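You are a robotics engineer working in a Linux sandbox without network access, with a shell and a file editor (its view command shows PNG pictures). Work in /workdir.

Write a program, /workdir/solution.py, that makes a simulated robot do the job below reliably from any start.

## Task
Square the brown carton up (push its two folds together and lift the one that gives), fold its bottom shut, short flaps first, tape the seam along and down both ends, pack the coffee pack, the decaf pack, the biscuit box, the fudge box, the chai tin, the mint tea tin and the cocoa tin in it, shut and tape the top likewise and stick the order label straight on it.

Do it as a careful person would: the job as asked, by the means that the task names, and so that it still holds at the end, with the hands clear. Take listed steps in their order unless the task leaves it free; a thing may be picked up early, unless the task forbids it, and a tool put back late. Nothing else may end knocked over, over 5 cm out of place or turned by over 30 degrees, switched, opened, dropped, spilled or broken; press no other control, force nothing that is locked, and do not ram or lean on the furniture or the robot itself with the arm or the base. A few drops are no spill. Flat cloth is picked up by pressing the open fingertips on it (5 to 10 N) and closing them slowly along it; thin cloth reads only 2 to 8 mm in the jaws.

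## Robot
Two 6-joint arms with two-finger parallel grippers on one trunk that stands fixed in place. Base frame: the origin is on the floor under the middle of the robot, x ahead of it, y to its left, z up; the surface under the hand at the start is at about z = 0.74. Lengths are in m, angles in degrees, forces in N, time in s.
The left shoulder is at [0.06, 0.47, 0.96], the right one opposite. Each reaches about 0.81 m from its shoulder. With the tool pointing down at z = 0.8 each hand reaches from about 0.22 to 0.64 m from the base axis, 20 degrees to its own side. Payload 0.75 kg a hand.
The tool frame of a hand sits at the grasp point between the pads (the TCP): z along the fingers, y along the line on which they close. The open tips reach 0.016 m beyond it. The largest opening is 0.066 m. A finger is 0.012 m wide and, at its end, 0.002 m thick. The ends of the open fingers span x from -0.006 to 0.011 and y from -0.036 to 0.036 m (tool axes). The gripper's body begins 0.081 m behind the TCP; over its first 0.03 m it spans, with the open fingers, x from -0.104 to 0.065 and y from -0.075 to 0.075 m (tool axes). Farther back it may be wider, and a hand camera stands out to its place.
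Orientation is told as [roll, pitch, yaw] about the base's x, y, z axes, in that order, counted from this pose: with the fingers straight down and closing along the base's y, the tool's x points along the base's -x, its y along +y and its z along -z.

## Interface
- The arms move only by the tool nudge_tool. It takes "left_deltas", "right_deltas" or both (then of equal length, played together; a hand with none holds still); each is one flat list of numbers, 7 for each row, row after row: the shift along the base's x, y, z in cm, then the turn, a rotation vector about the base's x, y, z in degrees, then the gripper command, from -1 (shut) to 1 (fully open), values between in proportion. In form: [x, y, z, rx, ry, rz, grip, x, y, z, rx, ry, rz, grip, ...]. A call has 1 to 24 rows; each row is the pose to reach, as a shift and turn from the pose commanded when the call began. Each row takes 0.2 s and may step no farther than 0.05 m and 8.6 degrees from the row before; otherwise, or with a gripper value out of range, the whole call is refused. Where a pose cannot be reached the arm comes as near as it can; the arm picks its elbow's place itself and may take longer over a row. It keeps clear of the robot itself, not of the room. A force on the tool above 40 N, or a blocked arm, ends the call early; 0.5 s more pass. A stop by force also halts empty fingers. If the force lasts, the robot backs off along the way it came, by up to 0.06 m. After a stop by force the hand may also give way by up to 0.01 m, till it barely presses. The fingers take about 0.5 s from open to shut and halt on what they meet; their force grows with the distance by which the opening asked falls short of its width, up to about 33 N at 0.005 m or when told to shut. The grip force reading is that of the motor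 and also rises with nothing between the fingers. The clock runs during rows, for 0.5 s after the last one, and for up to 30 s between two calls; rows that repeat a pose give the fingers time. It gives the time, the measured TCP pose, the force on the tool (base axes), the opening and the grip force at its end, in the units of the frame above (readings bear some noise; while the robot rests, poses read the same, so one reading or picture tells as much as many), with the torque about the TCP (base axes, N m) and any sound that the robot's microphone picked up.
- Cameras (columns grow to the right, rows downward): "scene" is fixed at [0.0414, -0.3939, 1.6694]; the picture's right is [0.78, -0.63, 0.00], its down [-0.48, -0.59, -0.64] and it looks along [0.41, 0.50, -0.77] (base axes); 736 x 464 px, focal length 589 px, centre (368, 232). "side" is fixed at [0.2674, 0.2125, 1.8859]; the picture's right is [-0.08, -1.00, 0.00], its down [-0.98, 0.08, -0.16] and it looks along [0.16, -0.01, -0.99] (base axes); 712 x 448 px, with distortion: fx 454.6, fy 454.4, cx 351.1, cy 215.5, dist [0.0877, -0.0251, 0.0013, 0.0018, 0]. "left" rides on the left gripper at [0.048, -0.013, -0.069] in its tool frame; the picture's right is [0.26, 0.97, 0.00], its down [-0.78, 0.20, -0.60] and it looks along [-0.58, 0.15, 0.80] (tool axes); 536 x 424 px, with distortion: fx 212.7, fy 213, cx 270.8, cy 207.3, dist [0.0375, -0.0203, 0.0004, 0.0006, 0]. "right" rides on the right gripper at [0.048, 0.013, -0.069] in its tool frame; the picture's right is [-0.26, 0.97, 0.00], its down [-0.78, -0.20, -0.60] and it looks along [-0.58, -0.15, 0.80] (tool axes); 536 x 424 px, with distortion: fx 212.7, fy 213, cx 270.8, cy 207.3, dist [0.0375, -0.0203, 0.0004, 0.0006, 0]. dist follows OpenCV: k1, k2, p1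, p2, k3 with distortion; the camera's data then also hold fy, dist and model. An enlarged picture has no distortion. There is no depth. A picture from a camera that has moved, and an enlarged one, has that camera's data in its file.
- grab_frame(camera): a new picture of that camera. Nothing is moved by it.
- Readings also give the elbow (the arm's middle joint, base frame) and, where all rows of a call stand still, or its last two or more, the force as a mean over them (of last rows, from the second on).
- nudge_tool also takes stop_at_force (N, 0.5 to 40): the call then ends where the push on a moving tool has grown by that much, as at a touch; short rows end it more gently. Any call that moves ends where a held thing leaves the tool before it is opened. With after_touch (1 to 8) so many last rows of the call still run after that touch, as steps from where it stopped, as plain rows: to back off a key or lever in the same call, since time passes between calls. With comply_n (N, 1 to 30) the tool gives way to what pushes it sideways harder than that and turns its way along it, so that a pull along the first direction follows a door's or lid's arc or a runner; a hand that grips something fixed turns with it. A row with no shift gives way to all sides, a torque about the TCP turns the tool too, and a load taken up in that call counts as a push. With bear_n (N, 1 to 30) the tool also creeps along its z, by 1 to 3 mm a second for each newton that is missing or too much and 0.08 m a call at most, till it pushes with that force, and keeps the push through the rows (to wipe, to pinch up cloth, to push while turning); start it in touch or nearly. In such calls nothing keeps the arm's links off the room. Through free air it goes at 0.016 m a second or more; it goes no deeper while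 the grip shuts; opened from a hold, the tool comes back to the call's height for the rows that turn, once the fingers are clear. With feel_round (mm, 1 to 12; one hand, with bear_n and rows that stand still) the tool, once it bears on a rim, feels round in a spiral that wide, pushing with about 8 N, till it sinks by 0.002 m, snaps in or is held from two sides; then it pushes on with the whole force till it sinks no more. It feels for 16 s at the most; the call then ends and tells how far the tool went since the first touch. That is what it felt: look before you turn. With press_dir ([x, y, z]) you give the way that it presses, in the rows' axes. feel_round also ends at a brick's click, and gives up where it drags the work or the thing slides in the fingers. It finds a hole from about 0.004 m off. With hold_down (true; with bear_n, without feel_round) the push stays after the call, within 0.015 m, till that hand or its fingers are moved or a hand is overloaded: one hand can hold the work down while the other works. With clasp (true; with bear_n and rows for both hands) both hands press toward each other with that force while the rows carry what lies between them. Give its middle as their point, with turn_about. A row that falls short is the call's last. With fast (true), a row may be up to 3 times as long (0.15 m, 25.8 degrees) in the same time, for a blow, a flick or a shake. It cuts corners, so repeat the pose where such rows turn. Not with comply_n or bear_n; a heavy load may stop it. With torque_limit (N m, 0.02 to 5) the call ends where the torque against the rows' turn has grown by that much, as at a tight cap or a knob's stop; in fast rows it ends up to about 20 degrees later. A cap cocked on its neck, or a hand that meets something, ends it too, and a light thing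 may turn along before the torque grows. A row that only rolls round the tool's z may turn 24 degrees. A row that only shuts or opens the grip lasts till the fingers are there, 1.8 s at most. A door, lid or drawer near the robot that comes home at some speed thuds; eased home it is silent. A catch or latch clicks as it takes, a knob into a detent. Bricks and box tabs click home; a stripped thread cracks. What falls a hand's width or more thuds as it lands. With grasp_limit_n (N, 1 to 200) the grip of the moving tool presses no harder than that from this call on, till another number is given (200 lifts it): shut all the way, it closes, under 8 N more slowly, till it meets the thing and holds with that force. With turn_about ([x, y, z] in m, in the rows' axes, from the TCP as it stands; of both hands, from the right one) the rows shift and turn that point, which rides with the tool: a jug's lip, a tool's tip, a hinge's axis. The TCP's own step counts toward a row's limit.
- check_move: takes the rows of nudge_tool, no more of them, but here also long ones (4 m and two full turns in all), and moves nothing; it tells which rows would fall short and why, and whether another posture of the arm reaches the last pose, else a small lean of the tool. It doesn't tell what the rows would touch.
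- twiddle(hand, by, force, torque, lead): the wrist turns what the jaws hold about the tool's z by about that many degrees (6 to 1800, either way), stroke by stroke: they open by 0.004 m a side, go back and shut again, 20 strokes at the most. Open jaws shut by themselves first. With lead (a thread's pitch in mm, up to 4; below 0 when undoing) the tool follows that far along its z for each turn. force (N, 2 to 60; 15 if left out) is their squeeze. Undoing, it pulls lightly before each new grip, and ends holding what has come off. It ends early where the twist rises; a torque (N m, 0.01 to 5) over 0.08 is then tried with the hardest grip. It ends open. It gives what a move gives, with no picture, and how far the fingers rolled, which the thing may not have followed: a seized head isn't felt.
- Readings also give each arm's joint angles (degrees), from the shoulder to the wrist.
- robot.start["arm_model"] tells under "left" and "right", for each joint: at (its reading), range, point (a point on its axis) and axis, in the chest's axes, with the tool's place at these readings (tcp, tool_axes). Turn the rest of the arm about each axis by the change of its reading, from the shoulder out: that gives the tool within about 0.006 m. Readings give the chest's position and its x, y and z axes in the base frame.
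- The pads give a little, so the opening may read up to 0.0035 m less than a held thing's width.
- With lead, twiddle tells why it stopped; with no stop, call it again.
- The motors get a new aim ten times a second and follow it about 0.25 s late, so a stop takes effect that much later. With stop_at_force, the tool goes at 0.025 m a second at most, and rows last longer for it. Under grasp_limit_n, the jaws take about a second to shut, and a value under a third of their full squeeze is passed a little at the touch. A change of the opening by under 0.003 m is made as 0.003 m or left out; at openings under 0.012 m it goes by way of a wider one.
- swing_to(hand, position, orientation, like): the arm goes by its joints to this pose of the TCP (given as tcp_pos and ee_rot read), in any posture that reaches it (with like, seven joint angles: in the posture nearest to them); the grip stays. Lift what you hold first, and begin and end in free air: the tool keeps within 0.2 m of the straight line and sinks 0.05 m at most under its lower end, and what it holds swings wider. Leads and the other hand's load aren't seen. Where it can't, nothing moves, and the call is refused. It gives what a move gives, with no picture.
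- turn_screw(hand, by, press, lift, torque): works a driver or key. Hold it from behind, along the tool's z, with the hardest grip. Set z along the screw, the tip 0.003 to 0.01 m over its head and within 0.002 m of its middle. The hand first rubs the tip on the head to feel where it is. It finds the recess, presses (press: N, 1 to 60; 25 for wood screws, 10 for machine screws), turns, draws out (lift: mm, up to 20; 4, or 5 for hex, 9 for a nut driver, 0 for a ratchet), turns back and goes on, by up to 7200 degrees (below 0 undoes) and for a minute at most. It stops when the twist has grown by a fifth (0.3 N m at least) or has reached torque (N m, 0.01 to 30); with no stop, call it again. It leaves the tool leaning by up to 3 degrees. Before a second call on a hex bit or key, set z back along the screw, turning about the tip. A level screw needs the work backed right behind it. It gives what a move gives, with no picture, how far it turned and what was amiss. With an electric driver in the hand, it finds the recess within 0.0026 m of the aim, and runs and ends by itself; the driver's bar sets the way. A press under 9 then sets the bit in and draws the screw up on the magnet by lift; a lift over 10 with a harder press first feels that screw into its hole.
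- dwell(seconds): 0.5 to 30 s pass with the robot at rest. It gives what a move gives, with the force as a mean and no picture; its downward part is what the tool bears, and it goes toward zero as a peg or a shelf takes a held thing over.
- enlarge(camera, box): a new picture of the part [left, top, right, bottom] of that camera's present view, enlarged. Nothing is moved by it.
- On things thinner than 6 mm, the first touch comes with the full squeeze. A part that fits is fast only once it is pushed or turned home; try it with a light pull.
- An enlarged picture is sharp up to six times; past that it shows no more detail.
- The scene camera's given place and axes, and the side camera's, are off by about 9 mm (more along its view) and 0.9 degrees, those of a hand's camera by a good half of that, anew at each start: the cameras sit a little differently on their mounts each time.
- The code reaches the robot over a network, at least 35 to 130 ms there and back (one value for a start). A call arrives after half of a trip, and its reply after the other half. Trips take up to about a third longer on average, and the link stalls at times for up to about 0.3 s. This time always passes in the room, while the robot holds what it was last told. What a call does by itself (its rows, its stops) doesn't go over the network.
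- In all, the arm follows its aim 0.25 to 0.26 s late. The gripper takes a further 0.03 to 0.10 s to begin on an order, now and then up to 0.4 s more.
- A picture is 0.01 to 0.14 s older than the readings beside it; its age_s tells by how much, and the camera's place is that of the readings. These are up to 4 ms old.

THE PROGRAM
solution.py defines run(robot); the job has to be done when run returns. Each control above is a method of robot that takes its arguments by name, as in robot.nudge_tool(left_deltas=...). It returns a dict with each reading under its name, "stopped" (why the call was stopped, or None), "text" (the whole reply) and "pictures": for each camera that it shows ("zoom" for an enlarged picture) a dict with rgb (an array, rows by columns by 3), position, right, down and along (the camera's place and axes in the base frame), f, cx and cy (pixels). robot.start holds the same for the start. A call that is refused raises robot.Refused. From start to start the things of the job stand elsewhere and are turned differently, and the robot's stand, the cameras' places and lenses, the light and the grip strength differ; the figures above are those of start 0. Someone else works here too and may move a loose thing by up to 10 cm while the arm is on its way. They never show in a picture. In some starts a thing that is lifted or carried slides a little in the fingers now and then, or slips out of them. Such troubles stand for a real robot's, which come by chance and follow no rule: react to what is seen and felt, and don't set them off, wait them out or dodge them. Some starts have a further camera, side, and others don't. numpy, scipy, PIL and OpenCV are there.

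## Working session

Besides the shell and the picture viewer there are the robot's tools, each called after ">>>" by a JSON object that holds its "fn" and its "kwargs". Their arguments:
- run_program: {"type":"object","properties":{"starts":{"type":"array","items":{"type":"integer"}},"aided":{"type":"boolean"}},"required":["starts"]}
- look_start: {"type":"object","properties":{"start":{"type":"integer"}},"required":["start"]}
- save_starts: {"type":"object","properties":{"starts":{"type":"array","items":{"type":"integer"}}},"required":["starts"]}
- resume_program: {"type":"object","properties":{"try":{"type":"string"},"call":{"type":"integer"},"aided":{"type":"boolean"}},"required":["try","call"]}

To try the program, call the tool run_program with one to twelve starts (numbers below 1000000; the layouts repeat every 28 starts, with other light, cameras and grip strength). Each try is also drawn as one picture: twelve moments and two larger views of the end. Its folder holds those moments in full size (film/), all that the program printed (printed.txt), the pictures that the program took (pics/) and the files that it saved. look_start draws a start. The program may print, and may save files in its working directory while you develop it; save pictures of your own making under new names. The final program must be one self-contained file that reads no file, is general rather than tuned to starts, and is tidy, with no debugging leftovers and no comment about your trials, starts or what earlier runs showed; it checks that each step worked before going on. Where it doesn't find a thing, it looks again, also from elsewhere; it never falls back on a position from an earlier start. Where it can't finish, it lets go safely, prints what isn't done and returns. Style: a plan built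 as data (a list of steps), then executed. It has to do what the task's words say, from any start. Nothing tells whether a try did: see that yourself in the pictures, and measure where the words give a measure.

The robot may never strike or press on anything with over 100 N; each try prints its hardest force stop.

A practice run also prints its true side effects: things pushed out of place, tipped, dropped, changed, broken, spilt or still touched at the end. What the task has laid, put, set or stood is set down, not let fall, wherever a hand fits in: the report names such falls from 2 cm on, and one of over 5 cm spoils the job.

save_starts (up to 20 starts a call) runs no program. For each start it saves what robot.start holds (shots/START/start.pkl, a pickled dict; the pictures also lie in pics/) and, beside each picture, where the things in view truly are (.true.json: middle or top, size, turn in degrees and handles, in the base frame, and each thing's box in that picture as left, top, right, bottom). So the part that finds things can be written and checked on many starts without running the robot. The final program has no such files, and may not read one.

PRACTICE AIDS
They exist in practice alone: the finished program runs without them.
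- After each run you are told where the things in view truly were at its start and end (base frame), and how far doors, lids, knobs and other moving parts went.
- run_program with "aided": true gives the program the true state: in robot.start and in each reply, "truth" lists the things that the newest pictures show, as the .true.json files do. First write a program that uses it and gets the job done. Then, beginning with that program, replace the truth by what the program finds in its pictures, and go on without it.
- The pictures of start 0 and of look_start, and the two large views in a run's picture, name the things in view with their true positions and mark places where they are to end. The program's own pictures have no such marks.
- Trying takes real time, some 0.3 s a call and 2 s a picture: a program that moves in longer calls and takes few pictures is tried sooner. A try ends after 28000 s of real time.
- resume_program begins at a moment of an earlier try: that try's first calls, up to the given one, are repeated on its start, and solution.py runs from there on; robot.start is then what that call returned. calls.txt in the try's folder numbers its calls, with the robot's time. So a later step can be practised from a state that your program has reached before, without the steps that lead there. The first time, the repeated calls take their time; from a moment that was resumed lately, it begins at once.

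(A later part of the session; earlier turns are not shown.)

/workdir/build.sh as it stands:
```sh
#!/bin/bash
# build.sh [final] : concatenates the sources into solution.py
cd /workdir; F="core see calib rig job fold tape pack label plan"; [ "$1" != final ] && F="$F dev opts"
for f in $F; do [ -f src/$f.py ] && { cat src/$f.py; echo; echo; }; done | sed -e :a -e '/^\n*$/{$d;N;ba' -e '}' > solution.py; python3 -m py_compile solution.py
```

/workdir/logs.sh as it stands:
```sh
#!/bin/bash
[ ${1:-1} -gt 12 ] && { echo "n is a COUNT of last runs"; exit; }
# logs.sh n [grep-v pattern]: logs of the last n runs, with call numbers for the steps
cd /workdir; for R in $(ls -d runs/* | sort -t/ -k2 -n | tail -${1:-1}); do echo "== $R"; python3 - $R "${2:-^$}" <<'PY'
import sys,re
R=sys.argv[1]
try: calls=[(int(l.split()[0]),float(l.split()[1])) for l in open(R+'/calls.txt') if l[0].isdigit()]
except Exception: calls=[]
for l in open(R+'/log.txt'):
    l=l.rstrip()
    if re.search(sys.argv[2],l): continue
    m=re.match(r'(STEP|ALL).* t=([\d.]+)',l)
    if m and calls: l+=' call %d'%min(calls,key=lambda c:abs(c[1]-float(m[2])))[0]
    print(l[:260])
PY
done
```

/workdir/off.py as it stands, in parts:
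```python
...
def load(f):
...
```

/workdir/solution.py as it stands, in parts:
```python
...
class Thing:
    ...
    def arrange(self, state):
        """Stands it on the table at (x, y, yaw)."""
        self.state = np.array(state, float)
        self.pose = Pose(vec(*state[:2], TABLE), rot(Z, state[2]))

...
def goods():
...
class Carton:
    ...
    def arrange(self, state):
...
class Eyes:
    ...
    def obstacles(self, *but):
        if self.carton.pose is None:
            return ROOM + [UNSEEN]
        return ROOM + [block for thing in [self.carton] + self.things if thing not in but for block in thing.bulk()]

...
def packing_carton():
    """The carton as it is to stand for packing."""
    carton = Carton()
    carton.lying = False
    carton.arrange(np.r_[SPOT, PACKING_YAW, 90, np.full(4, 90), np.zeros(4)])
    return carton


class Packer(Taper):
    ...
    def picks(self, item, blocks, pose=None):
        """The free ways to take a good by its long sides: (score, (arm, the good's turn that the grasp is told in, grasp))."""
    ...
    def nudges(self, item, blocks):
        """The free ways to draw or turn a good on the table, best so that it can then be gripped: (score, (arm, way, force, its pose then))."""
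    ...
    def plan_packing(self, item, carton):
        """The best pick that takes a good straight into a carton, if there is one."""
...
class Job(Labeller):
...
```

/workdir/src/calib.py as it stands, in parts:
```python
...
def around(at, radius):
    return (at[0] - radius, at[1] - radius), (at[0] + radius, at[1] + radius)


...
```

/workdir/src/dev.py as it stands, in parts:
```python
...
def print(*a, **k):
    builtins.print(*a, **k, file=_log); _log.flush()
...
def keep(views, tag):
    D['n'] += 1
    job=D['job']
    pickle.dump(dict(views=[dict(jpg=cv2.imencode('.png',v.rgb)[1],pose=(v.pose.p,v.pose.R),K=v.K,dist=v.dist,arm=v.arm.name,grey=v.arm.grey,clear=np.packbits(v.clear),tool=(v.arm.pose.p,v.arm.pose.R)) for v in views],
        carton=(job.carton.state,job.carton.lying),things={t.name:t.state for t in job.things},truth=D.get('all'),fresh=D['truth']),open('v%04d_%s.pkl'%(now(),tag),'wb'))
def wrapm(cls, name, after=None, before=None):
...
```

View /workdir/runs/182_start14/film.png

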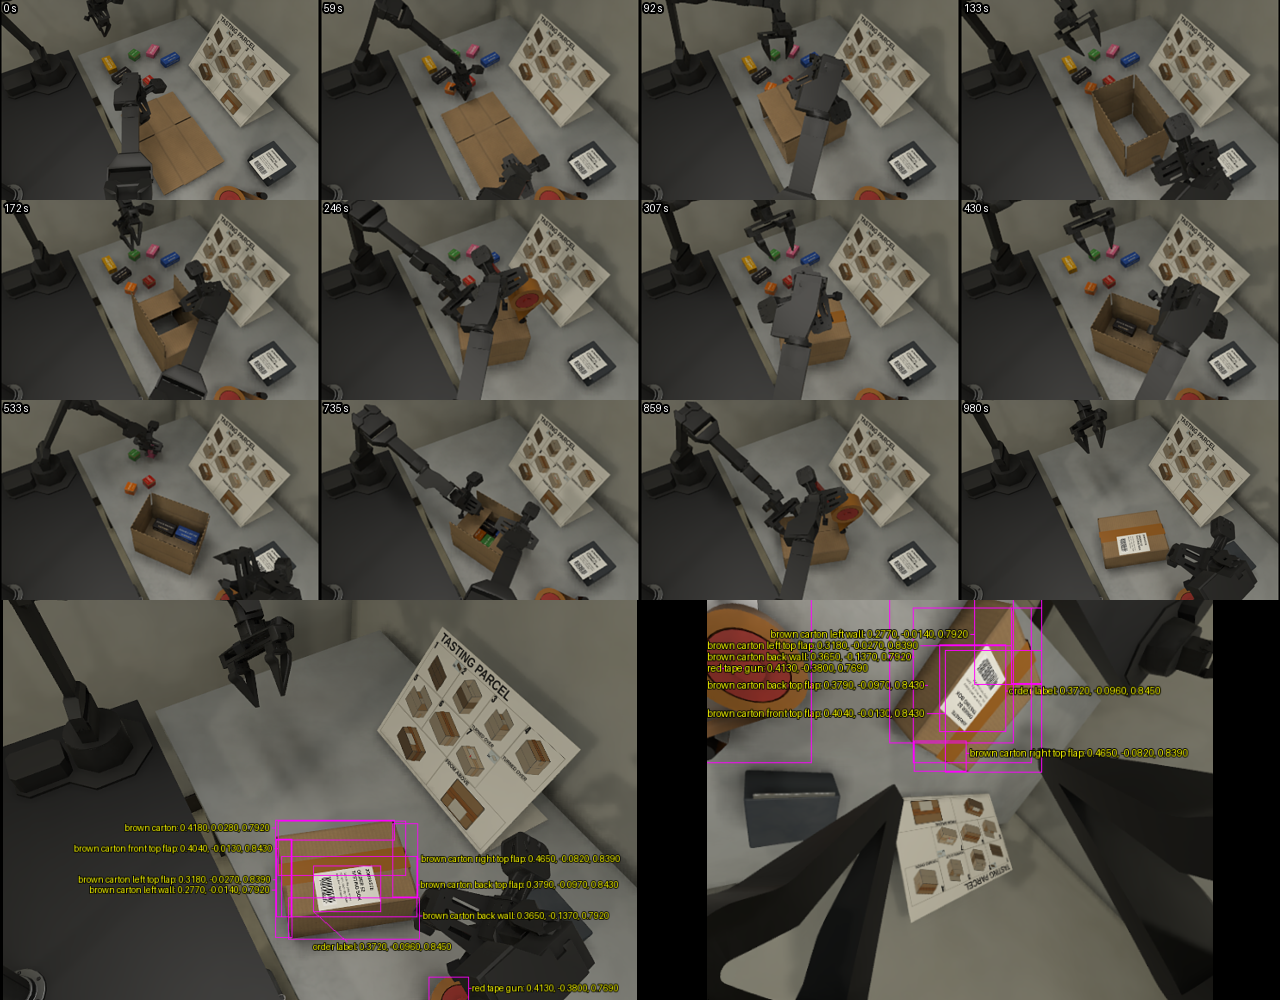

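View /workdir/runs/182_start18/film.png

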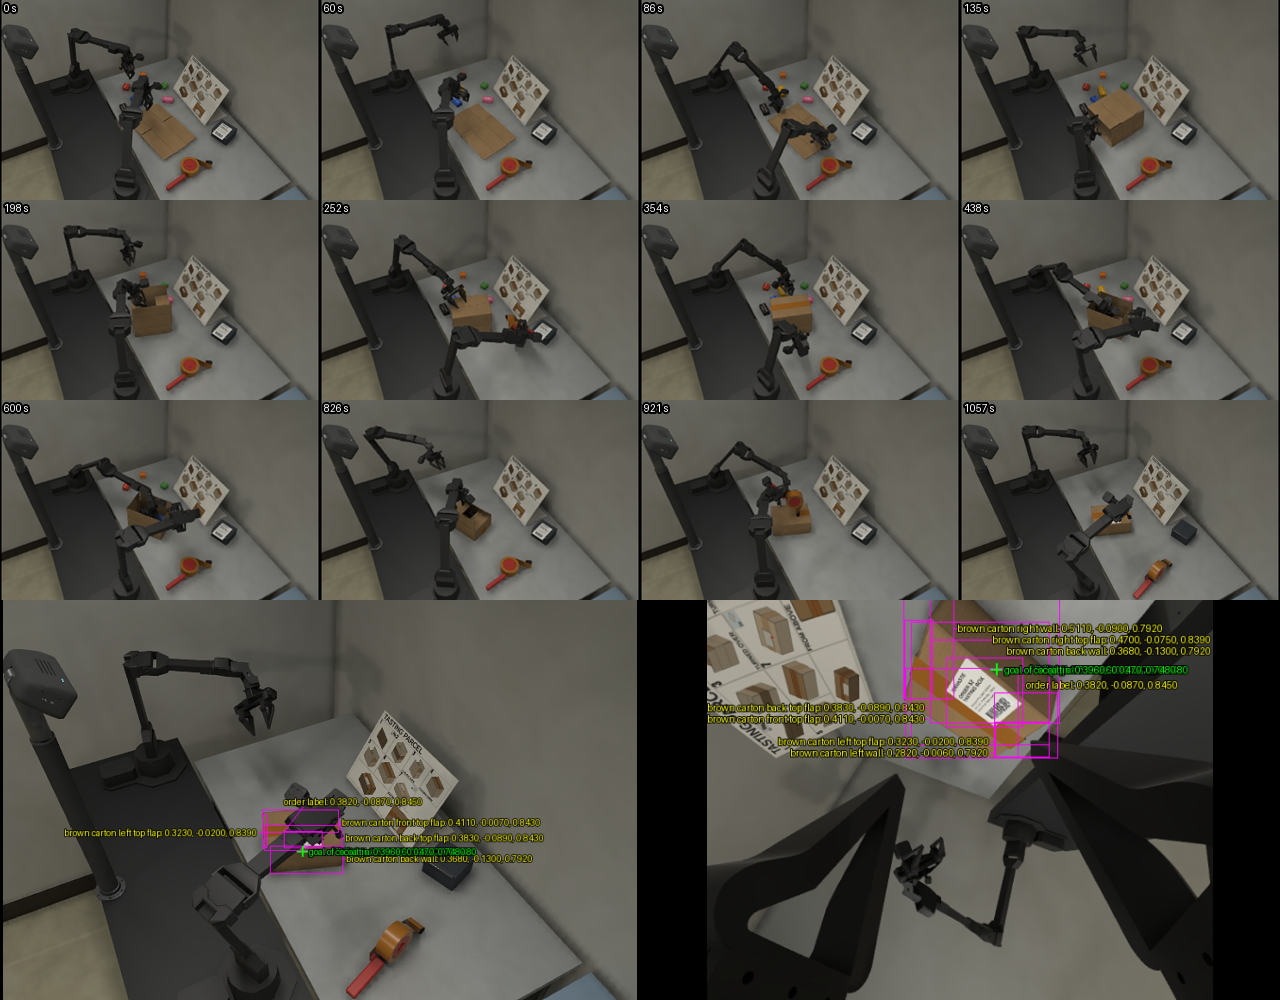

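```bash
cd /workdir; ls runs/182_start18 runs/182_start18/film; ls runs/182_start18/pics | tail -30; grep -n -i -E "stop|left the tool" runs/182_start18/calls.txt | cut -c1-250 | head; head -3 runs/182_start18/calls.txt | cut -c1-300
```

```text
runs/182_start18:
calls.txt
film
film.png
pics
printed.txt
solution.py

runs/182_start18/film:
00_0s.png
01_60s.png
02_86s.png
03_135s.png
04_198s.png
05_252s.png
06_354s.png
07_438s.png
08_600s.png
09_826s.png
10_921s.png
11_1057s.png
683_left.json
683_left.png
684_right.json
684_right.png
686_left.json
686_left.png
687_right.json
687_right.png
689_left.json
689_left.png
690_right.json
690_right.png
692_left.json
692_left.png
693_right.json
693_right.png
695_right.json
695_right.png
698_right.json
698_right.png
701_right.json
701_right.png
712_right.json
712_right.png
717_left.json
717_left.png
733_left.json
733_left.png
734_right.json
734_right.png
1 3.7 s nudge_tool
2 3.8 s grab_frame
3 3.9 s grab_frame
```

```bash
cd /workdir; cat runs/182_start18/printed.txt; awk '$2>915 && $2<985' runs/182_start18/calls.txt | tr '\n' ';' | cut -c1-3000; echo; ls runs/182_start18/pics/*.png | tail -26 | xargs -n1 basename | tr '\n' ' '; cat mont.py; sed -n 1,80p src/dev.py
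```

```text
pack the biscuit box: stopped in row 5 (left hand): the held thing left the tool; the commanded pose is now the measured one
shut and tape the top: stopped in row 17 (right hand): the held thing left the tool; the commanded pose is now the measured one
Done.
599 915.5 s nudge_tool;600 918.7 s nudge_tool;601 920.5 s nudge_tool;602 921.9 s nudge_tool;603 923.4 s nudge_tool;604 924.8 s nudge_tool;605 926.2 s nudge_tool;606 927.4 s nudge_tool;607 929.0 s nudge_tool;608 930.8 s nudge_tool;609 930.9 s grab_frame;610 931.9 s nudge_tool;611 933.1 s nudge_tool;612 933.9 s nudge_tool;613 934.9 s nudge_tool;614 935.9 s nudge_tool;615 937.1 s nudge_tool;616 938.1 s nudge_tool;617 939.1 s nudge_tool;618 940.3 s nudge_tool;619 941.9 s nudge_tool;620 944.3 s nudge_tool;621 946.4 s nudge_tool;622 951.3 s nudge_tool;623 955.9 s nudge_tool;624 960.5 s nudge_tool;625 965.1 s nudge_tool;626 966.5 s nudge_tool;627 968.0 s nudge_tool;628 970.6 s nudge_tool;629 972.0 s nudge_tool;630 973.4 s nudge_tool;631 977.1 s nudge_tool;632 977.2 s grab_frame;633 977.3 s grab_frame;634 980.0 s nudge_tool;635 980.1 s grab_frame;636 980.2 s grab_frame;637 982.7 s nudge_tool;638 982.8 s grab_frame;639 982.9 s grab_frame;

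609_right.png 611_right.png 616_right.png 619_right.png 624_right.png 628_right.png 631_right.png 633_right.png 635_right.png 642_right.png 659_right.png 683_left.png 684_right.png 686_left.png 687_right.png 689_left.png 690_right.png 692_left.png 693_right.png 695_right.png 698_right.png 701_right.png 712_right.png 717_left.png 733_left.png 734_right.png import sys
from PIL import Image, ImageDraw
def mont(files,out,cols=2,scale=1.0,gain=1.0,labels=True):
    import numpy as np, os
    ims=[Image.open(f).convert('RGB') for f in files]
    if gain!=1.0: ims=[Image.fromarray((255*(np.asarray(i)/255.)**(1/gain)).astype('uint8')) for i in ims]
    if scale!=1: ims=[i.resize((int(i.width*scale),int(i.height*scale)),Image.LANCZOS) for i in ims]
    w=max(i.width for i in ims);h=max(i.height for i in ims)
    rows=(len(ims)+cols-1)//cols
    W=Image.new('RGB',(cols*w,rows*h))
    for k,(i,f) in enumerate(zip(ims,files)):
        if labels: ImageDraw.Draw(i).text((3,3),os.path.basename(f),fill=(255,255,0))
        W.paste(i,((k%cols)*w,(k//cols)*h))
    W.save(out)
if __name__=='__main__':
    a=sys.argv
    mont(a[5:],a[1],int(a[2]),float(a[3]),float(a[4]))
# ================================================================ DEV
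import time, pickle, builtins, os, glob, traceback
from PIL import Image
np.set_printoptions(precision=4, suppress=True, linewidth=200)
_log = open('log.txt', 'w')
def print(*a, **k):
    builtins.print(*a, **k, file=_log); _log.flush()
def ints(v): return '(' + ','.join(str(int(round(float(x)))) for x in v) + ')'
class Quit(BaseException): pass
D = dict(truth={}, n=0, job=None, verbose=False)
def now(): return D['job'].rig.reply.get('time', -1)
def st(tag='', who='lr'):
    s = '   %s t=%.1f' % (tag, now())
    for a in D['job'].arms:
        if a.name[0] in who: s += ' | %s p%s e%s r%.1f F%s o%.1f' % (a.name[0], ints(1000*a.pose.p), ints(1000*(a.pose.p - a.aim.p)), a.pose.gap(a.aim)[1], ints(a.force), 1000*a.opening)
    print(s)
class Spy:
    def __init__(self, robot): self.robot, self.start, self.Refused = robot, robot.start, robot.Refused
    def __getattr__(self, k): return getattr(self.robot, k)
    def grab_frame(self, camera):
        r = self.robot.grab_frame(camera=camera); D['truth'] = {t['name']: t for t in r.get('truth') or []}; D.setdefault('all', {}).update(D['truth']); D['shot'] = r
        return r
def snap(cam='scene', name=None, at=None, size=0.45):
    robot = D['job'].rig.robot; r = robot.grab_frame(cam); p = r['pictures'][cam]
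    if at is not None:
        v = View(p); c = v.project(at)[0]; h = size / 2 * v.K[0, 0] / norm(v.pose.p - at); H, W = v.rgb.shape[:2]
        p = robot.enlarge(camera=cam, box=[int(b) for b in (max(0, c[0] - h * 1.5), max(0, c[1] - h), min(W, c[0] + h * 1.5), min(H, c[1] + h))])['pictures']['zoom']
    Image.fromarray(p['rgb']).save('%s.png' % (name or 's%04d' % now()))
def true_box(T=None):
    from scipy.optimize import least_squares
    T={k.replace('brown carton ',''):t for k,t in (T or D['truth']).items() if 'pivot' in t}
    if len(T)<2: return None
    phi=[t['now'] if k!='back wall' else 180-t['now'] for k,t in T.items() if 'wall' in k]
    def model(phi):
        c,s=math.cos(math.radians(phi)),math.sin(math.radians(phi)); u=vec(-c,s,0); n=vec(s,c,0); m={}
        for e,sg in (('bottom',-1),('top',1)):
            m['front %s flap'%e]=(-0.085*u+vec(0,-0.00175,0.051*sg),-sg*X); m['back %s flap'%e]=(0.085*u+vec(0,0.00175,0.051*sg),sg*X)
            m['right %s flap'%e]=(-0.12*X-0.00175*n+0.047*sg*Z,sg*u); m['left %s flap'%e]=(0.12*X+0.00175*n+0.047*sg*Z,-sg*u)
        m['right wall']=(-0.12*X-0.085*u,-Z); m['back wall']=(-0.12*X+0.085*u,-Z); m['left wall']=(0.12*X+0.085*u,-Z)
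        return m
    def res(x):
        P=Pose(x[:3],from_turn(x[3:6])); m=model(x[6])
        return np.concatenate([np.r_[P@m[k][0]-t['pivot'],0.05*(P.R@m[k][1]-t['axis'])] for k,t in T.items()]+[[(x[6]-p)*0.01 for p in phi],[(x[6]-90)*1e-5]])
    best=None
    for r in ([70,70,70],[0,0,0],[170,0,0],[0,170,0],[0,0,170],[120,120,0]):
        b=least_squares(res,np.r_[0.45,0,0.85,r,90]); best=b if best is None or b.cost<best.cost else best
        if best.cost<1e-5: break
    x=best.x
    return Pose(x[:3],from_turn(x[3:6])),x[6],{k.replace(' bottom flap','B').replace(' top flap','T'):round(t['now']) for k,t in T.items() if 'flap' in k}
def box_line(T=None):
    c=D['job'].carton; b=true_box(T); s='est %s y%.0f sh%.0f U%s'%(ints(1000*c.pose.p),c.state[2],c.state[3],ints(c.state[8:]))
    if b:
        B,phi,fl=b; hd=lambda P: math.degrees(math.atan2(P.R[1,0],P.R[0,0]))
        s+=' | err%s %.1f up%s phi%.0f '%(ints(1000*(c.pose.p-B.p)),wrap(hd(c.pose)-hd(B),180),ints(10*B.R[:,2]),phi)+' '.join(sorted('%s%s=%d'%(k[0],k[-1],v) for k,v in fl.items() if abs(v)>2))
    return s
def thing_line(t):
    tr=next((v for k,v in D.get('all',{}).items() if k.endswith(t.name)),None)
    if t.pose is None: return t.name[:4]+' none'
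    return '%s%s'%(t.name[:4],ints([*(1000*(t.state[:2]-tr['centre'][:2])),wrap(t.state[2]-tr['yaw'],t.period)])+('T%d'%tr['tilt'] if tr.get('tilt',0)>3 else '') if tr else '?')
def keep(views, tag):
    D['n'] += 1
    job=D['job']
    pickle.dump(dict(views=[dict(jpg=cv2.imencode('.png',v.rgb)[1],pose=(v.pose.p,v.pose.R),K=v.K,dist=v.dist,arm=v.arm.name,grey=v.arm.grey,clear=np.packbits(v.clear),tool=(v.arm.pose.p,v.arm.pose.R)) for v in views],
        carton=(job.carton.state,job.carton.lying),things={t.name:t.state for t in job.things},truth=D.get('all'),fresh=D['truth']),open('v%04d_%s.pkl'%(now(),tag),'wb'))
def wrapm(cls, name, after=None, before=None):
    if not hasattr(cls,name): return
    f=getattr(cls,name)
    def g(self,*a,**k):
        if before: before(self,*a,**k)
        r=f(self,*a,**k)
        if after: after(self,r,*a,**k)
        return r
    g.__name__=name; setattr(cls,name,g)
_refine,_match=refine,match
def refine(views,thing,*a,**k):
    r=_refine(views,thing,*a,**k); D['q']=r; D['views']=views; return r
def match(views,thing,*a,**k):
    before=thing.state; r=_match(views,thing,*a,**k); D['m']=r; D['views']=views; D['moved']=thing.state-before; return r
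_look=Rig.look
def _look2(self,arm):
```

```bash
cd /workdir; sed -n 80,212p src/dev.py; P=runs/182_start18/pics; python3 mont.py v/a.png 3 0.8 1.3 $P/619_right.png $P/624_right.png $P/628_right.png $P/631_right.png $P/633_right.png $P/635_right.png $P/642_right.png $P/659_right.png $P/684_right.png
```

```text
def _look2(self,arm):
    v=_look(self,arm); D.setdefault('recent',[]).append(D['truth']); return v
Rig.look=_look2
def merged(n):
    T={}
    for t in D['recent'][-n:]: T.update(t)
    return T
wrapm(Eyes,'watch',lambda j,r,*a:(print('   watch t=%.0f m%.2f q%.2f n%d'%(now(),D['m'],D['q'],len(r)),box_line(merged(len(a) or 2))),keep(r,'watch')))
def _conf(j,r,t,views):
    if t is j.carton:
        if not r or D['verbose']: print('   confirm',r,'m%.2f'%D['m'],ints(D['moved'][:3]*vec(1000,1000,1)),box_line(merged(len(views))))
    else: print('   confirm',r,'q%.2f'%D['q'],thing_line(t))
    keep(views,'confirm')
wrapm(Eyes,'confirm',_conf)
wrapm(Eyes,'pick_out',lambda j,r,t,v,a:(print('   pick_out',r,'q%.2f'%D.get('q',0),thing_line(t)),len(v)<5 and keep(v,'pick')))
wrapm(Eyes,'survey',lambda j,r:print('   ',*[thing_line(t) for t in j.things],box_line(D['all'])))
def gun_line(job):
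    t=D['truth'].get('red tape gun'); h=job.held; h.arrange(h.state); P=h.pose@Pose((0,0,0.029))
    return 'gun %s %s '%(ints(1000*h.state[:3]),np.round(h.state[3:],1))+(t and 'err %s yaw %.1f tilt %.1f'%(ints(1000*job.carton.top.R.T@(P.p-t['centre'])),wrap(math.degrees(math.atan2(P.R[1,0],P.R[0,0]))-t['yaw']),math.degrees(math.acos(P.R[2,2]))-t['tilt']) or '')
wrapm(Taper,'tape',lambda j,r,*a:D.update(taping=0),lambda j,*a:D.update(taping=1))
def _cg(j,r):
    q=_refine(D['views'],j.held,(0.01,0.001,0.005,1.5,8,2)); print('   check t=%.0f q%.2f'%(now(),q),gun_line(j)); keep(D['views'],'gun')
wrapm(Taper,'check_gun',_cg)
def roller_line(j):
    R,T=j.right,j.carton.top; P=T.inv()@R.pose@R.in_hand
    return 'roller %s tilt %.1f skew %.1f pitch %.0f F%s load %.1f o%.1f left %s'%(ints(1000*(P@j.gun.contact)),math.degrees(P.R[2,2]),math.degrees(P.R[0,2]),math.degrees(math.asin(-P.R[2,0])),ints(T.R.T@R.felt()),norm(R.load),1000*R.opening,ints(1000*(j.left.pose.p-j.left.aim.p)))
_take = Rig.take
def _take2(self, reply):
    extra = [l for l in reply['text'].split('\n') if not l.startswith(('time:', 'left_', 'right_', 'chest')) and 'joints allow' not in l and 'stops so far' not in l and l!='heard: rip']
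    if extra: print('  >> t=%.1f' % reply.get('time', -1), ' / '.join(extra)[:170])
    _take(self, reply)
    if D['verbose']>1: st()
    if D.get('taping') and (D['verbose'] or 'snap' in reply['text']): print('     t=%.1f'%now(),roller_line(D['job']),'rip' if 'rip' in reply['text'] else '')
Rig.take = _take2
def flat(v):
    return ('Pose',v.p,v.R) if isinstance(v,Pose) else v
def unflat(v):
    return Pose(v[1],v[2]) if isinstance(v,tuple) and len(v)==3 and isinstance(v[0],str) and v[0]=='Pose' else v
def plain(o): return {k:flat(v) for k,v in vars(o).items() if isinstance(v,(Pose,np.ndarray,int,float,bool,str,type(None),np.floating,np.bool_))}
def save(job,where):
    d=dict(where=where,job=plain(job),arms=[plain(a) for a in job.arms],things=[plain(t) for t in job.things],carton=plain(job.carton),truth=D.get('all'),held=job.held.state if job.right.holds is job.gun else None,holds=[a.holds and a.holds.name for a in job.arms])
    pickle.dump(d,open('/workdir/states/%s_%07.1f.pkl'%(os.getpid(),now()),'wb'))
def restore(job):
    t=job.rig.robot.start['time']; best=None
    if t<1: return (0,0)
    for f in sorted(glob.glob('/workdir/states/*.pkl'),key=os.path.getmtime):
        dt=t-float(f.split('_')[-1][:-4])
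        if -25<dt<25:
            d=pickle.load(open(f,'rb')); e=sum(np.abs(s['joints']-a.joints).sum() for s,a in zip(d['arms'],job.arms))+0.02*abs(dt)
            if best is None or e<=best[0]+0.01: best=(e,d)
    print('resume',best and (round(best[0],2),best[1]['where']))
    d=best[1]; D['all']=d['truth'] or {}
    for o,s in zip([job,job.carton,*job.arms,*job.things],[d['job'],d['carton'],*d['arms'],*d['things']]): vars(o).update({k:unflat(v) for k,v in s.items() if o not in job.things or k in ('state','pose','on_table')})
    job.carton.arrange(job.carton.state)
    for a in job.arms: a.read(job.rig.reply)
    for a,n in zip(job.arms,d.get('holds',[None,None])): a.carry(n and next(t for t in job.things if t.name==n),a.in_hand)
    if job.gun_home is None: job.gun_home=job.gun.state
    if d.get('held') is not None: job.held=HeldGun(job.gun,job.right); job.held.arrange(d['held'])
    return d['where']
def good_line(job,t):
    tr=D['truth'].get(t.name); T=job.carton.top; b=true_box(); T=T.shifted(b[0].p-job.carton.pose.p) if b else T
    return tr and 'at%s yaw %d tilt %d'%(ints(1000*(T.inv()@vec(*tr['centre']))),wrap(tr['yaw']-job.carton.state[2],t.period),tr['tilt'])
_search=search
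def search(*a):
    D['search']=r=_search(*a); D['views']=a[0]; return r
wrapm(Packer,'sees_inside',lambda j,r,t:(print('   inside',r,'fit %.2f'%D['search'][1],good_line(j,t)),keep(D['views'],'packed')))
wrapm(Packer,'nudge',lambda j,r,t:print('   turned t=%.0f'%now(),ints(t.state*vec(1000,1000,1))),lambda j,t:print('   turn',t.name,ints(t.state*vec(1000,1000,1))))
wrapm(Packer,'lift',lambda j,a,t,c:print('   lifted %s t=%.0f %s g%s z%s o%.1f'%(t.name,now(),a.name,ints(1000*a.in_hand.inv().p),ints(100*a.in_hand.inv().R[:,2]),1000*a.opening)))
wrapm(Packer,'spare_place',lambda j,r,a,b:print('   spare place',a.holds.name,ints(a.holds.state*vec(1000,1000,1))))
wrapm(Eyes,'set_down',lambda j,r,a,*b,**k:st('set down',a.name[0]))
_share=taped_share
def taped_share(views,*a):
    r=_share(views,*a); print('   taped share %.2f'%r); keep(views,'tape'); return r
def label_line(job):
    tr=D['truth'].get('order label'); return tr and 'label at%s yaw %.1f tilt %d'%(ints(1000*(job.carton.top.inv()@vec(*tr['centre']))),wrap(tr['yaw']+90-job.carton.state[2],180),tr['tilt'])
wrapm(Labeller,'is_labelled',lambda j,r:print('   labelled',r,label_line(j),box_line()))
wrapm(Labeller,'has_label',lambda j,r:print('   has label',r,'q%.2f'%D['q']))
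_play=Rig.play
def _play2(self,rows,touching=(),**o):
    n=D.get('trace')
    if not n or not touching or not D.get('trace_on',lambda:True)(): return _play(self,rows,touching,**o)
    for k in range(0,len(next(iter(rows.values()))),n):
        _play(self,{a:r[k:k+n] for a,r in rows.items()},touching,**o); self.robot.grab_frame('scene'); b=true_box()
        s='   t=%.1f'%now()
        for a in touching: s+=' %s tip%s e%s F%s'%(a.name[0],ints(1000*(a.pose@vec(0.0025,0,0.016))),ints(1000*(a.pose.p-a.aim.p)),ints(a.felt()))
        print(s,b and 'box%s x%s phi%.0f %s'%(ints(1000*b[0].p),ints(100*b[0].R[:,0]),b[1],' '.join('%s%s=%d'%(k[0],k[-1],v) for k,v in b[2].items() if abs(v)>2)))
        if D.get('snaps'): snap('scene',None,D['job'].carton.pose.p,0.4)
Rig.play=_play2
def _push_line(self,r,*a,**k):
    if D.get('tips') and D['step']==D['tips']: print('     t=%.1f'%now(),*['%s%s F%s'%(a.name[0],ints(1000*(a.pose@vec(0.0025,-0.033*(a.opening>0.03),0.016))),ints(a.felt())) for a in self.arms],'%.1f'%(1000*norm(self.left.pose@vec(0.0025,0,0.016)-self.right.pose@vec(0.0025,-0.033,0.016))))
wrapm(Rig,'follow',_push_line)
wrapm(Job,'recover',lambda j,r:(D.update(recovered=True),print('   recovered t=%.0f'%now())))
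def run(robot):
    job=D['job']=Job(Spy(robot)); first=restore(job); t0=time.time(); first=globals().get('FIRST') or first
    def failed(e):
        st('FAILED'); snap('scene',None,job.carton.pose.p if job.carton.pose else vec(0.4,0,0.8),0.6); job.carton.pose and print('   ',box_line())
        if 'views' in D: keep(D['views'],'fail')
        D['fails']=D.get('fails',0)+1
        if D['fails']>MOST_FAILS: print('quit:',e); raise Quit()
    def logged(i,j,step,check=False):
        def f(job,*a):
            if D.get('skip',0)>j and not check: return
            D['skip']=0; D['step']=(i,j)
            if STOP and (i,j)>=STOP: save(job,(i,j)); print('STEP %d.%d stop t=%.1f'%(i,j,now())); snap('scene','end',job.carton.pose.p); raise Quit()
            save(job,(i,j))
            if not check: print('STEP %d.%d %s %s t=%.1f'%(i,j,step.__name__,a[0] if a else '',now()))
            try: r=step(job,*a)
            except Failed as e: failed(e); raise
            except Exception: print(traceback.format_exc()); raise
            if check and not r:
                print('STEP %d.%d check false t=%.1f'%(i,j,now()))
                if not D.get('recovered'): failed('check')
            D['recovered']=False
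            return r
        return f
    try:
        D['skip']=first[1]
        if 'experiment' in globals(): return experiment(job)
        for i,(name,steps,check) in enumerate(PLAN):
            own=lambda j,s,c=False:(logged(i,j,getattr(Job,s[0].__name__),c),*s[1:])
            if i>=first[0] and not do_stage(job,name,[own(j,s) for j,s in enumerate(steps)],own(len(steps),check,True)): print('NOT DONE',name); job.let_go(); break
        else:
            print('ALL DONE t=%.0f real %.0f'%(now(),time.time()-t0)); save(job,(len(PLAN),0)); snap('scene','end',job.carton.pose.p)
    except Quit: pass
    except Exception: print(traceback.format_exc())
_play5=Rig.play
def _play6(self,rows,touching=(),**o):
    name=D.get('good'); job=D['job']; a=next(iter(rows))
    if not name or len(rows)>1 or not any(norm((r[0].p-job.carton.pose.p)[:2])<0.12 and r[0].p[2]<0.95 for r in rows[a]): return _play5(self,rows,touching,**o)
    for k in range(0,len(rows[a]),2):
        _play5(self,{a:rows[a][k:k+2]},touching or [a],**o); self.robot.grab_frame(a.name); T=job.carton.top.inv()
        print('   t=%.1f tcp%s e%s o%.0f F%s'%(now(),ints(1000*(T@a.pose.p)),ints(1000*T.R@(a.pose.p-a.aim.p)),1000*a.opening,ints(T.R@a.felt())),good_line(job,job.goods[name]))
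Rig.play=_play6
```

View /workdir/v/a.png

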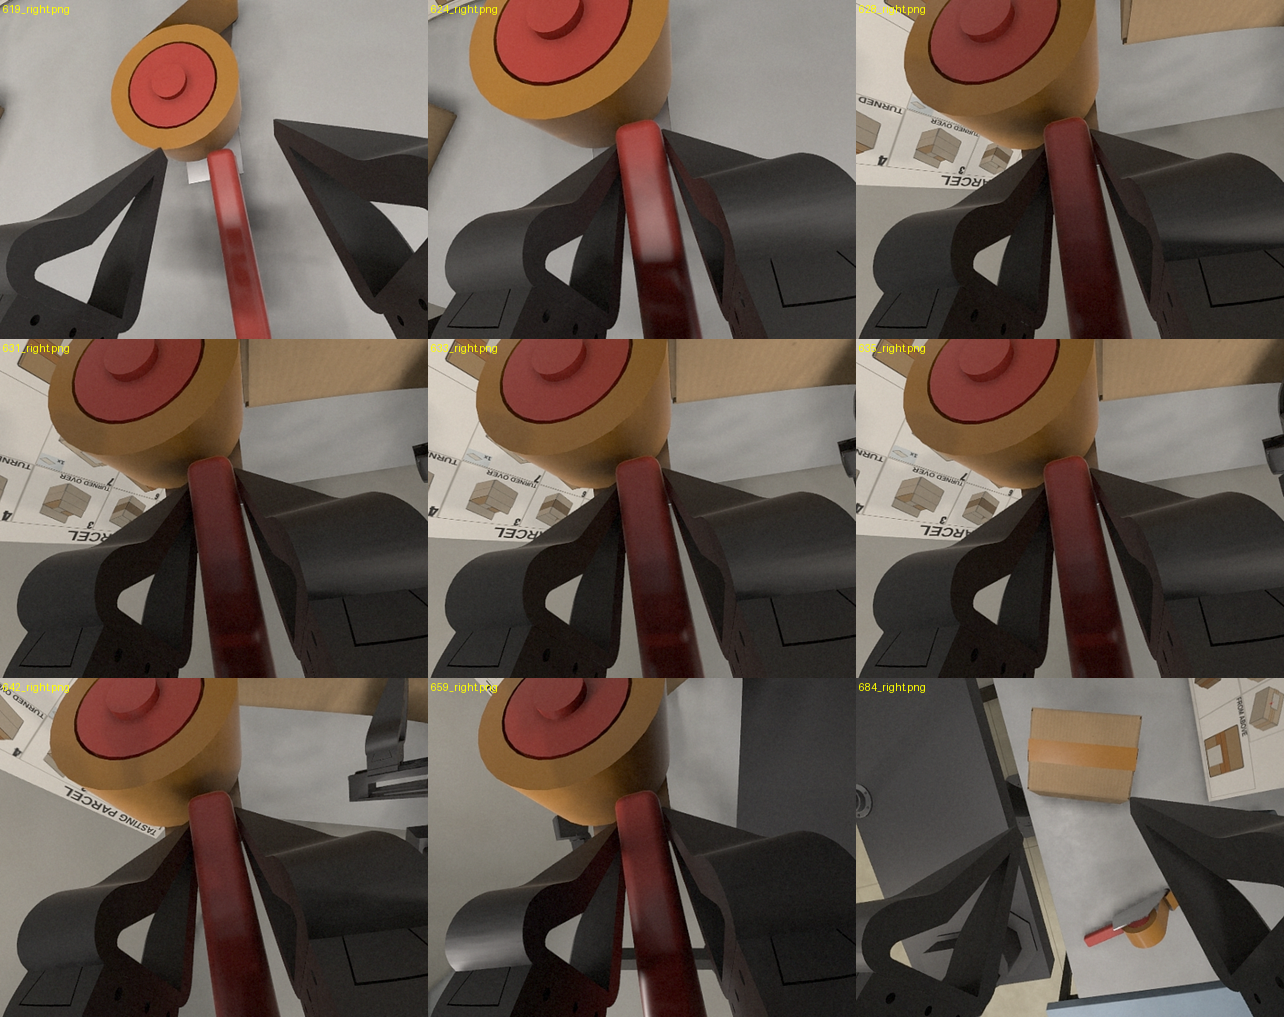

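```bash
cd /workdir; ls shots | head -40 | tr '\n' ' '; ls *.py | tr '\n' ' '; cat > /tmp/t.py <<'E'
import sys,pickle,time; sys.path.insert(0,'/workdir')
from solution import *
class R: start=pickle.load(open('/workdir/shots/0/start.pkl','rb'))
job=Job(R); job.carton=packing_carton()
for t in job.things: t.on_table=False
it=job.goods['chai tin']; it.on_table=True
for y in (0.2,0.3,0.38,0.44,0.5):
  for x in (0.26,0.275,0.29,0.305):
    s=''
    for yaw in range(0,90,15):
        it.arrange([x,y,yaw]); b=job.obstacles(it)
        n=len(list(job.picks(it,b))); p=job.plan_packing(it,job.carton)
        s+=' %2d%s'%(n,'P' if p else ('n' if not n and any(job.nudges(it,b)) else ' '))
    print(x,y,s)
E
time ./py /tmp/t.py
```

```text
0 1 10 11 12 13 2 3 4 5 6 7 8 9 calib1.py dry.py ed.py extra.py mont.py off.py peek.py solution.py t1.py t10.py t11.py t12.py t13.py t14.py t15.py t16.py t17.py t18.py t19.py t2.py t20.py t21.py t22.py t23.py t24.py t25.py t26.py t27.py t28.py t3.py t4.py t5.py t6.py t7.py t8.py t9.py tools.py u1.py u10.py u11.py u12.py u13.py u14.py u15.py u16.py u17.py u18.py u2.py u3.py u4.py u5.py u6.py u7.py u8.py u9.py uv.py 0.26 0.2  29P 19P 16P 18P 19P 22P
0.275 0.2  29P 25P 18P 17P 22P 26P
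0.29 0.2  29P 27P 21P 19P 26P 24P
0.305 0.2  31P 28P 25P 20P 28P 24P
0.26 0.3  34P 24P 23P 20P 21P 26P
0.275 0.3  35P 30P 24P 22P 24P 32P
0.29 0.3  35P 31P 28P 25P 26P 36P
0.305 0.3  36P 32P 31P 29P 29P 37P
0.26 0.38  35P 26P 25P 26P 18P 20P
0.275 0.38  35P 32P 29P 28P 23P 26P
0.29 0.38  36P 35P 32P 31P 26P 30P
0.305 0.38  37P 37P 35P 33P 31P 29P
0.26 0.44  28P 24P 25P 26P 22P 19P
0.275 0.44  29P 32P 29P 27P 29P 26P
0.29 0.44  29P 36P 32P 31P 32P 29P
0.305 0.44  30P 36P 36P 35P 36P 30P
0.26 0.5  28P 19P 22P 26P 25P 24P
0.275 0.5  29P 26P 29P 27P 29P 32P
0.29 0.5  29P 29P 32P 31P 32P 36P
0.305 0.5  30P 30P 36P 35P 36P 36P
real	0m9.072s
user	0m9.195s
sys	0m0.036s
```

```bash
cd /workdir; cat off.py | head -60; awk '$3=="grab_frame" && $2>560 && $2<700 {printf "%s@%s ",$1,$2}' runs/182_start17/calls.txt; echo; ls runs/182_start17/pics/*.png | xargs -n1 basename | tr '\n' ' '; ls runs/182_start17/film
```

```text
import sys,pickle,json,glob,os,types,time
exec(''.join(open(f'/workdir/src/{n}.py').read()+'\n' for n in 'core see calib rig job fold tape pack label plan'.split() if os.path.exists(f'/workdir/src/{n}.py')))
from PIL import Image
np.set_printoptions(precision=4, suppress=True, linewidth=200)
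def ints(v): return '(' + ','.join(str(int(round(float(x)))) for x in v) + ')'
start=pickle.load(open('/workdir/shots/0/start.pkl','rb'))
job=Job(types.SimpleNamespace(start=start)); L,R=job.arms; rig=job.rig; carton=job.carton
def load(f):
    d=pickle.load(open(f,'rb')); V=[]
    for s in d['views']:
        v=View.__new__(View); v.rgb=cv2.imdecode(s['jpg'],1); v.pose=Pose(*s['pose']); v.K,v.dist=s['K'],s['dist']; v.size=np.array(v.rgb.shape[1::-1]); v.masks={}
        v.clear=np.unpackbits(s['clear'])[:v.size.prod()].reshape(v.size[::-1])>0; v.balance(s['grey']); v.arm=L if s['arm']=='left' else R; v.hand=Pose(*s['tool']); V.append(v)
    carton.lying=d['carton'][1]
    if d['carton'][0] is not None: carton.arrange(d['carton'][0])
    for t in job.things:
        if d['things'][t.name] is not None and len(d['things'][t.name])==3: t.arrange(d['things'][t.name])
    return V,d
def draw(v,*things,gain=1.3):
    im=np.clip(v.rgb*float(gain),0,255).astype(np.uint8)
    for t in things:
        for p in t.pieces:
            for _,E in p.parts:
                for a,b,*_ in E:
                    P=p.pose@np.linspace(a,b,6)
                    if ((v.pose.inv()@P)[:,2]>0.01).all(): cv2.polylines(im,[np.int32((v.project(P)-0.5)*16)],False,(0,255,255),1,cv2.LINE_AA,4)
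    return im
def sheet(ims,cols=3,scale=1.0):
    ims=list(ims); ims+=[ims[0]*0]*(-len(ims)%cols)
    Image.fromarray(cv2.resize(np.vstack([np.hstack(ims[i:i+cols]) for i in range(0,len(ims),cols)]),None,fx=scale,fy=scale,interpolation=cv2.INTER_AREA)).save('/workdir/v/a.png')
def why(arm,pose):
    (q,_),span=arm.postures(pose); hull=pose@HAND_HULL
    v={'lo%d'%np.argmin(q-JOINT_RANGE[:,0]):(q-JOINT_RANGE[:,0]).min(),'hi%d'%np.argmin(JOINT_RANGE[:,1]-q):(JOINT_RANGE[:,1]-q).min(),'sing':q[4]-8,'span':(UPPER_ARM+FOREARM-0.003-span)/0.003,'beam':np.maximum(hull[:,0]-BEAM_FRONT,hull[:,2]-BEAM_TOP).min()/0.003}
    k=min(v,key=v.get); return '%s:%d'%(k,v[k])

000_left.png 000_right.png 000_scene.png 000_side.png 002_left.png 003_right.png 006_left.png 007_right.png 009_left.png 010_right.png 013_left.png 014_right.png 016_left.png 017_right.png 020_left.png 021_right.png 023_left.png 024_right.png 027_left.png 028_right.png 032_left.png 033_right.png 057_left.png 058_right.png 060_left.png 061_right.png 067_right.png 075_left.png 076_right.png 079_left.png 080_right.png 083_left.png 085_right.png 093_left.png 094_right.png 097_left.png 098_right.png 102_right.png 111_left.png 112_right.png 114_left.png 115_right.png 118_left.png 119_right.png 127_right.png 129_right.png 132_right.png 133_right.png 137_right.png 139_right.png 144_right.png 149_right.png 158_right.png 175_right.png 193_right.png 199_right.png 201_left.png 202_right.png 204_left.png 205_right.png 207_right.png 209_right.png 214_left.png 215_right.png 230_left.png 231_right.png 233_left.png 234_right.png 236_left.png 237_right.png 239_left.png 240_right.png 243_right.png 251_left.png 252_right.png 254_left.png 255_right.png 261_left.png 263_left.png 268_right.png 280_left.png 282_left.png 283_right.png 285_left.png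 286_right.png 290_left.png 294_left.png 301_right.png 314_left.png 316_left.png 317_right.png 319_left.png 320_right.png 325_left.png 328_left.png 333_right.png 345_left.png 347_left.png 348_right.png 350_left.png 351_right.png 356_left.png 357_left.png 360_left.png 365_right.png 379_left.png 381_left.png 382_right.png 384_left.png 385_right.png 392_left.png 393_right.png 395_left.png 396_right.png 398_right.png 400_right.png 402_right.png 404_left.png 406_left.png 408_left.png 410_left.png 412_right.png 414_right.png 416_right.png 419_right.png 421_left.png 422_right.png 424_left.png 425_right.png 428_left.png 430_left.png 436_right.png 448_left.png 450_left.png 451_right.png 453_left.png 454_right.png 459_left.png 461_left.png 467_right.png 480_left.png 482_left.png 483_right.png 485_left.png 486_right.png 490_left.png 492_left.png 498_right.png 511_left.png 513_left.png 515_left.png 516_right.png 518_left.png 519_right.png 522_right.png 530_left.png 531_right.png 533_left.png 534_right.png 539_left.png 540_right.png 549_left.png 550_right.png 552_left.png 553_right.png 558_left.png 559_right.png 571_left.png 572_right.png 575_left.png 576_right.png 579_right.png 586_left.png 587_right.png 589_left.png 590_right.png 593_left.png 594_right.png 603_right.png 605_right.png 608_right.png 610_right.png 615_right.png 619_right.png 622_right.png 624_right.png 626_right.png 633_right.png 650_right.png 665_right.png 670_right.png 673_left.png 674_right.png 676_left.png 677_right.png 679_right.png 681_right.png 685_right.png 694_right.png 696_left.png 714_left.png 715_right.png 00_0s.png
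01_58s.png
02_91s.png
03_143s.png
04_182s.png
05_256s.png
06_316s.png
07_440s.png
08_543s.png
09_747s.png
10_876s.png
11_985s.png
```

View /workdir/runs/182_start17/film.png

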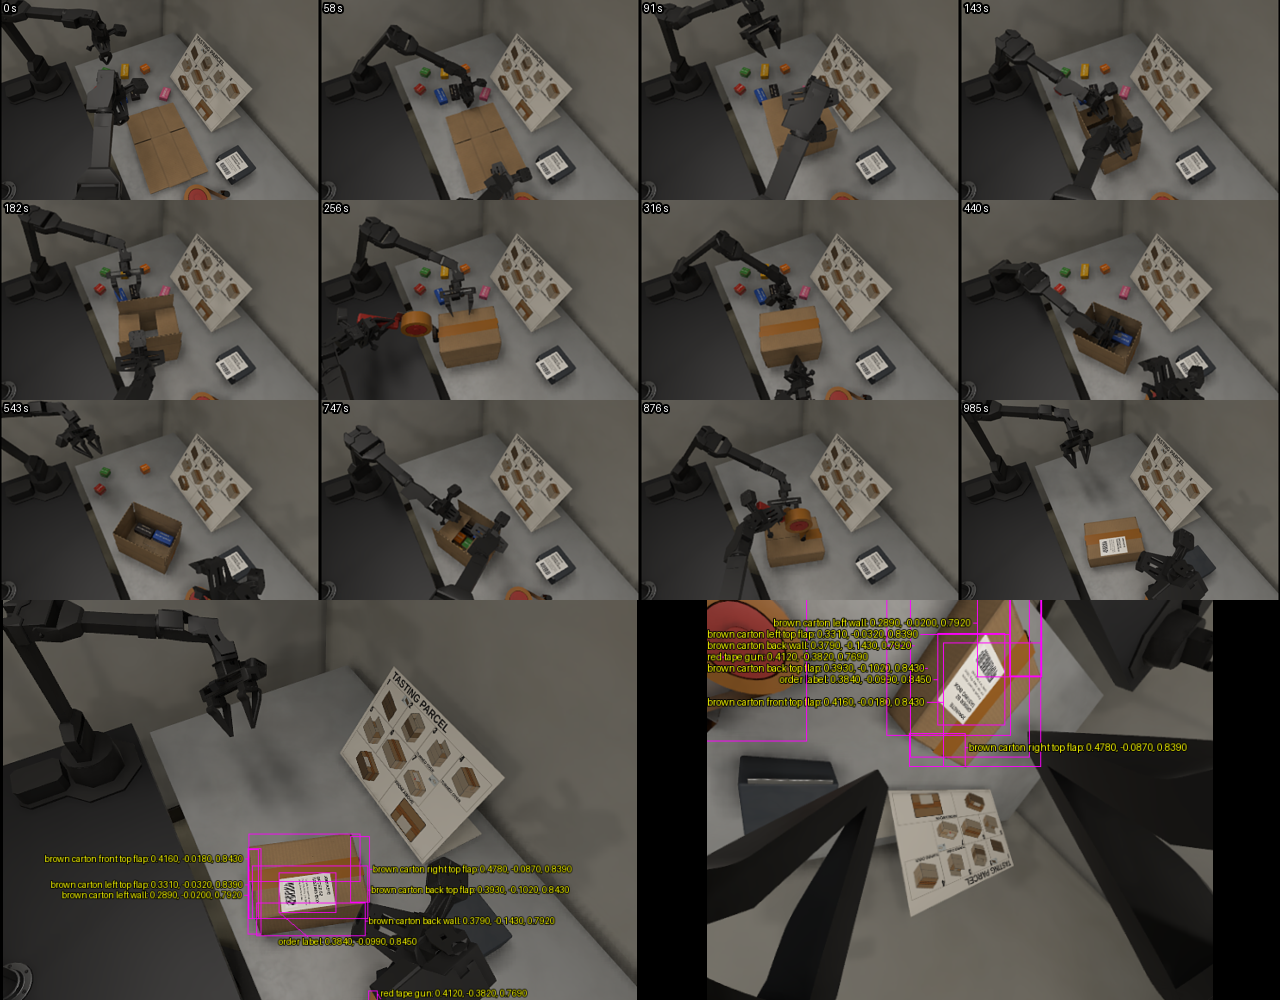

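```bash
cd /workdir; cat > src/opts.py <<'E'
STOP=(1,0); MOST_FAILS=3; D["verbose"]=0
_cal=calibrate
def calibrate(arms,views,gun,carton,items):
    _cal(arms,views,gun,carton,items); D['sv']=views
    s=''
    for t in [gun,carton]+items:
        if t.pose:
            k=t.state; s+=' %s:%.2f/%.2f'%(t.name[:4],_refine(views,t),_search(views,t,around(k,0.02))[1]); t.arrange(k)
    print('   fits',s)
wrapm(Eyes,'survey',lambda j,r:keep(D['sv'],'survey'))
E
./build.sh; cat brief.sh
```

```text
#!/bin/bash
# brief.sh n : condensed logs
[ ${1:-1} -gt 12 ] && { echo "n is a COUNT of last runs"; exit; }
cd /workdir; date; ./logs.sh ${1:-1} 'confirm True|pick_out True|check t=|set down|lifted|watch t=|STEP \d+\.\d (watch|shift|survey|make_room)|STEP (7|8|9|1[0-3])\.2 pack|taped share (1|0.9)|inside True|tape\(' | python3 -c "
import sys,re
out='';
for l in sys.stdin:
    l=l.rstrip(); m=re.match(r'STEP (\d+\.\d) (\w+).* t=(\d+).* call (\d+)',l)
    if m and m[2]!='check': out+=' %s:%s@%s#%s'%(m[1],m[2][:6],m[3],m[4]); continue
    if out: print(out); out=''
    print(l[:230])
print(out)"
```

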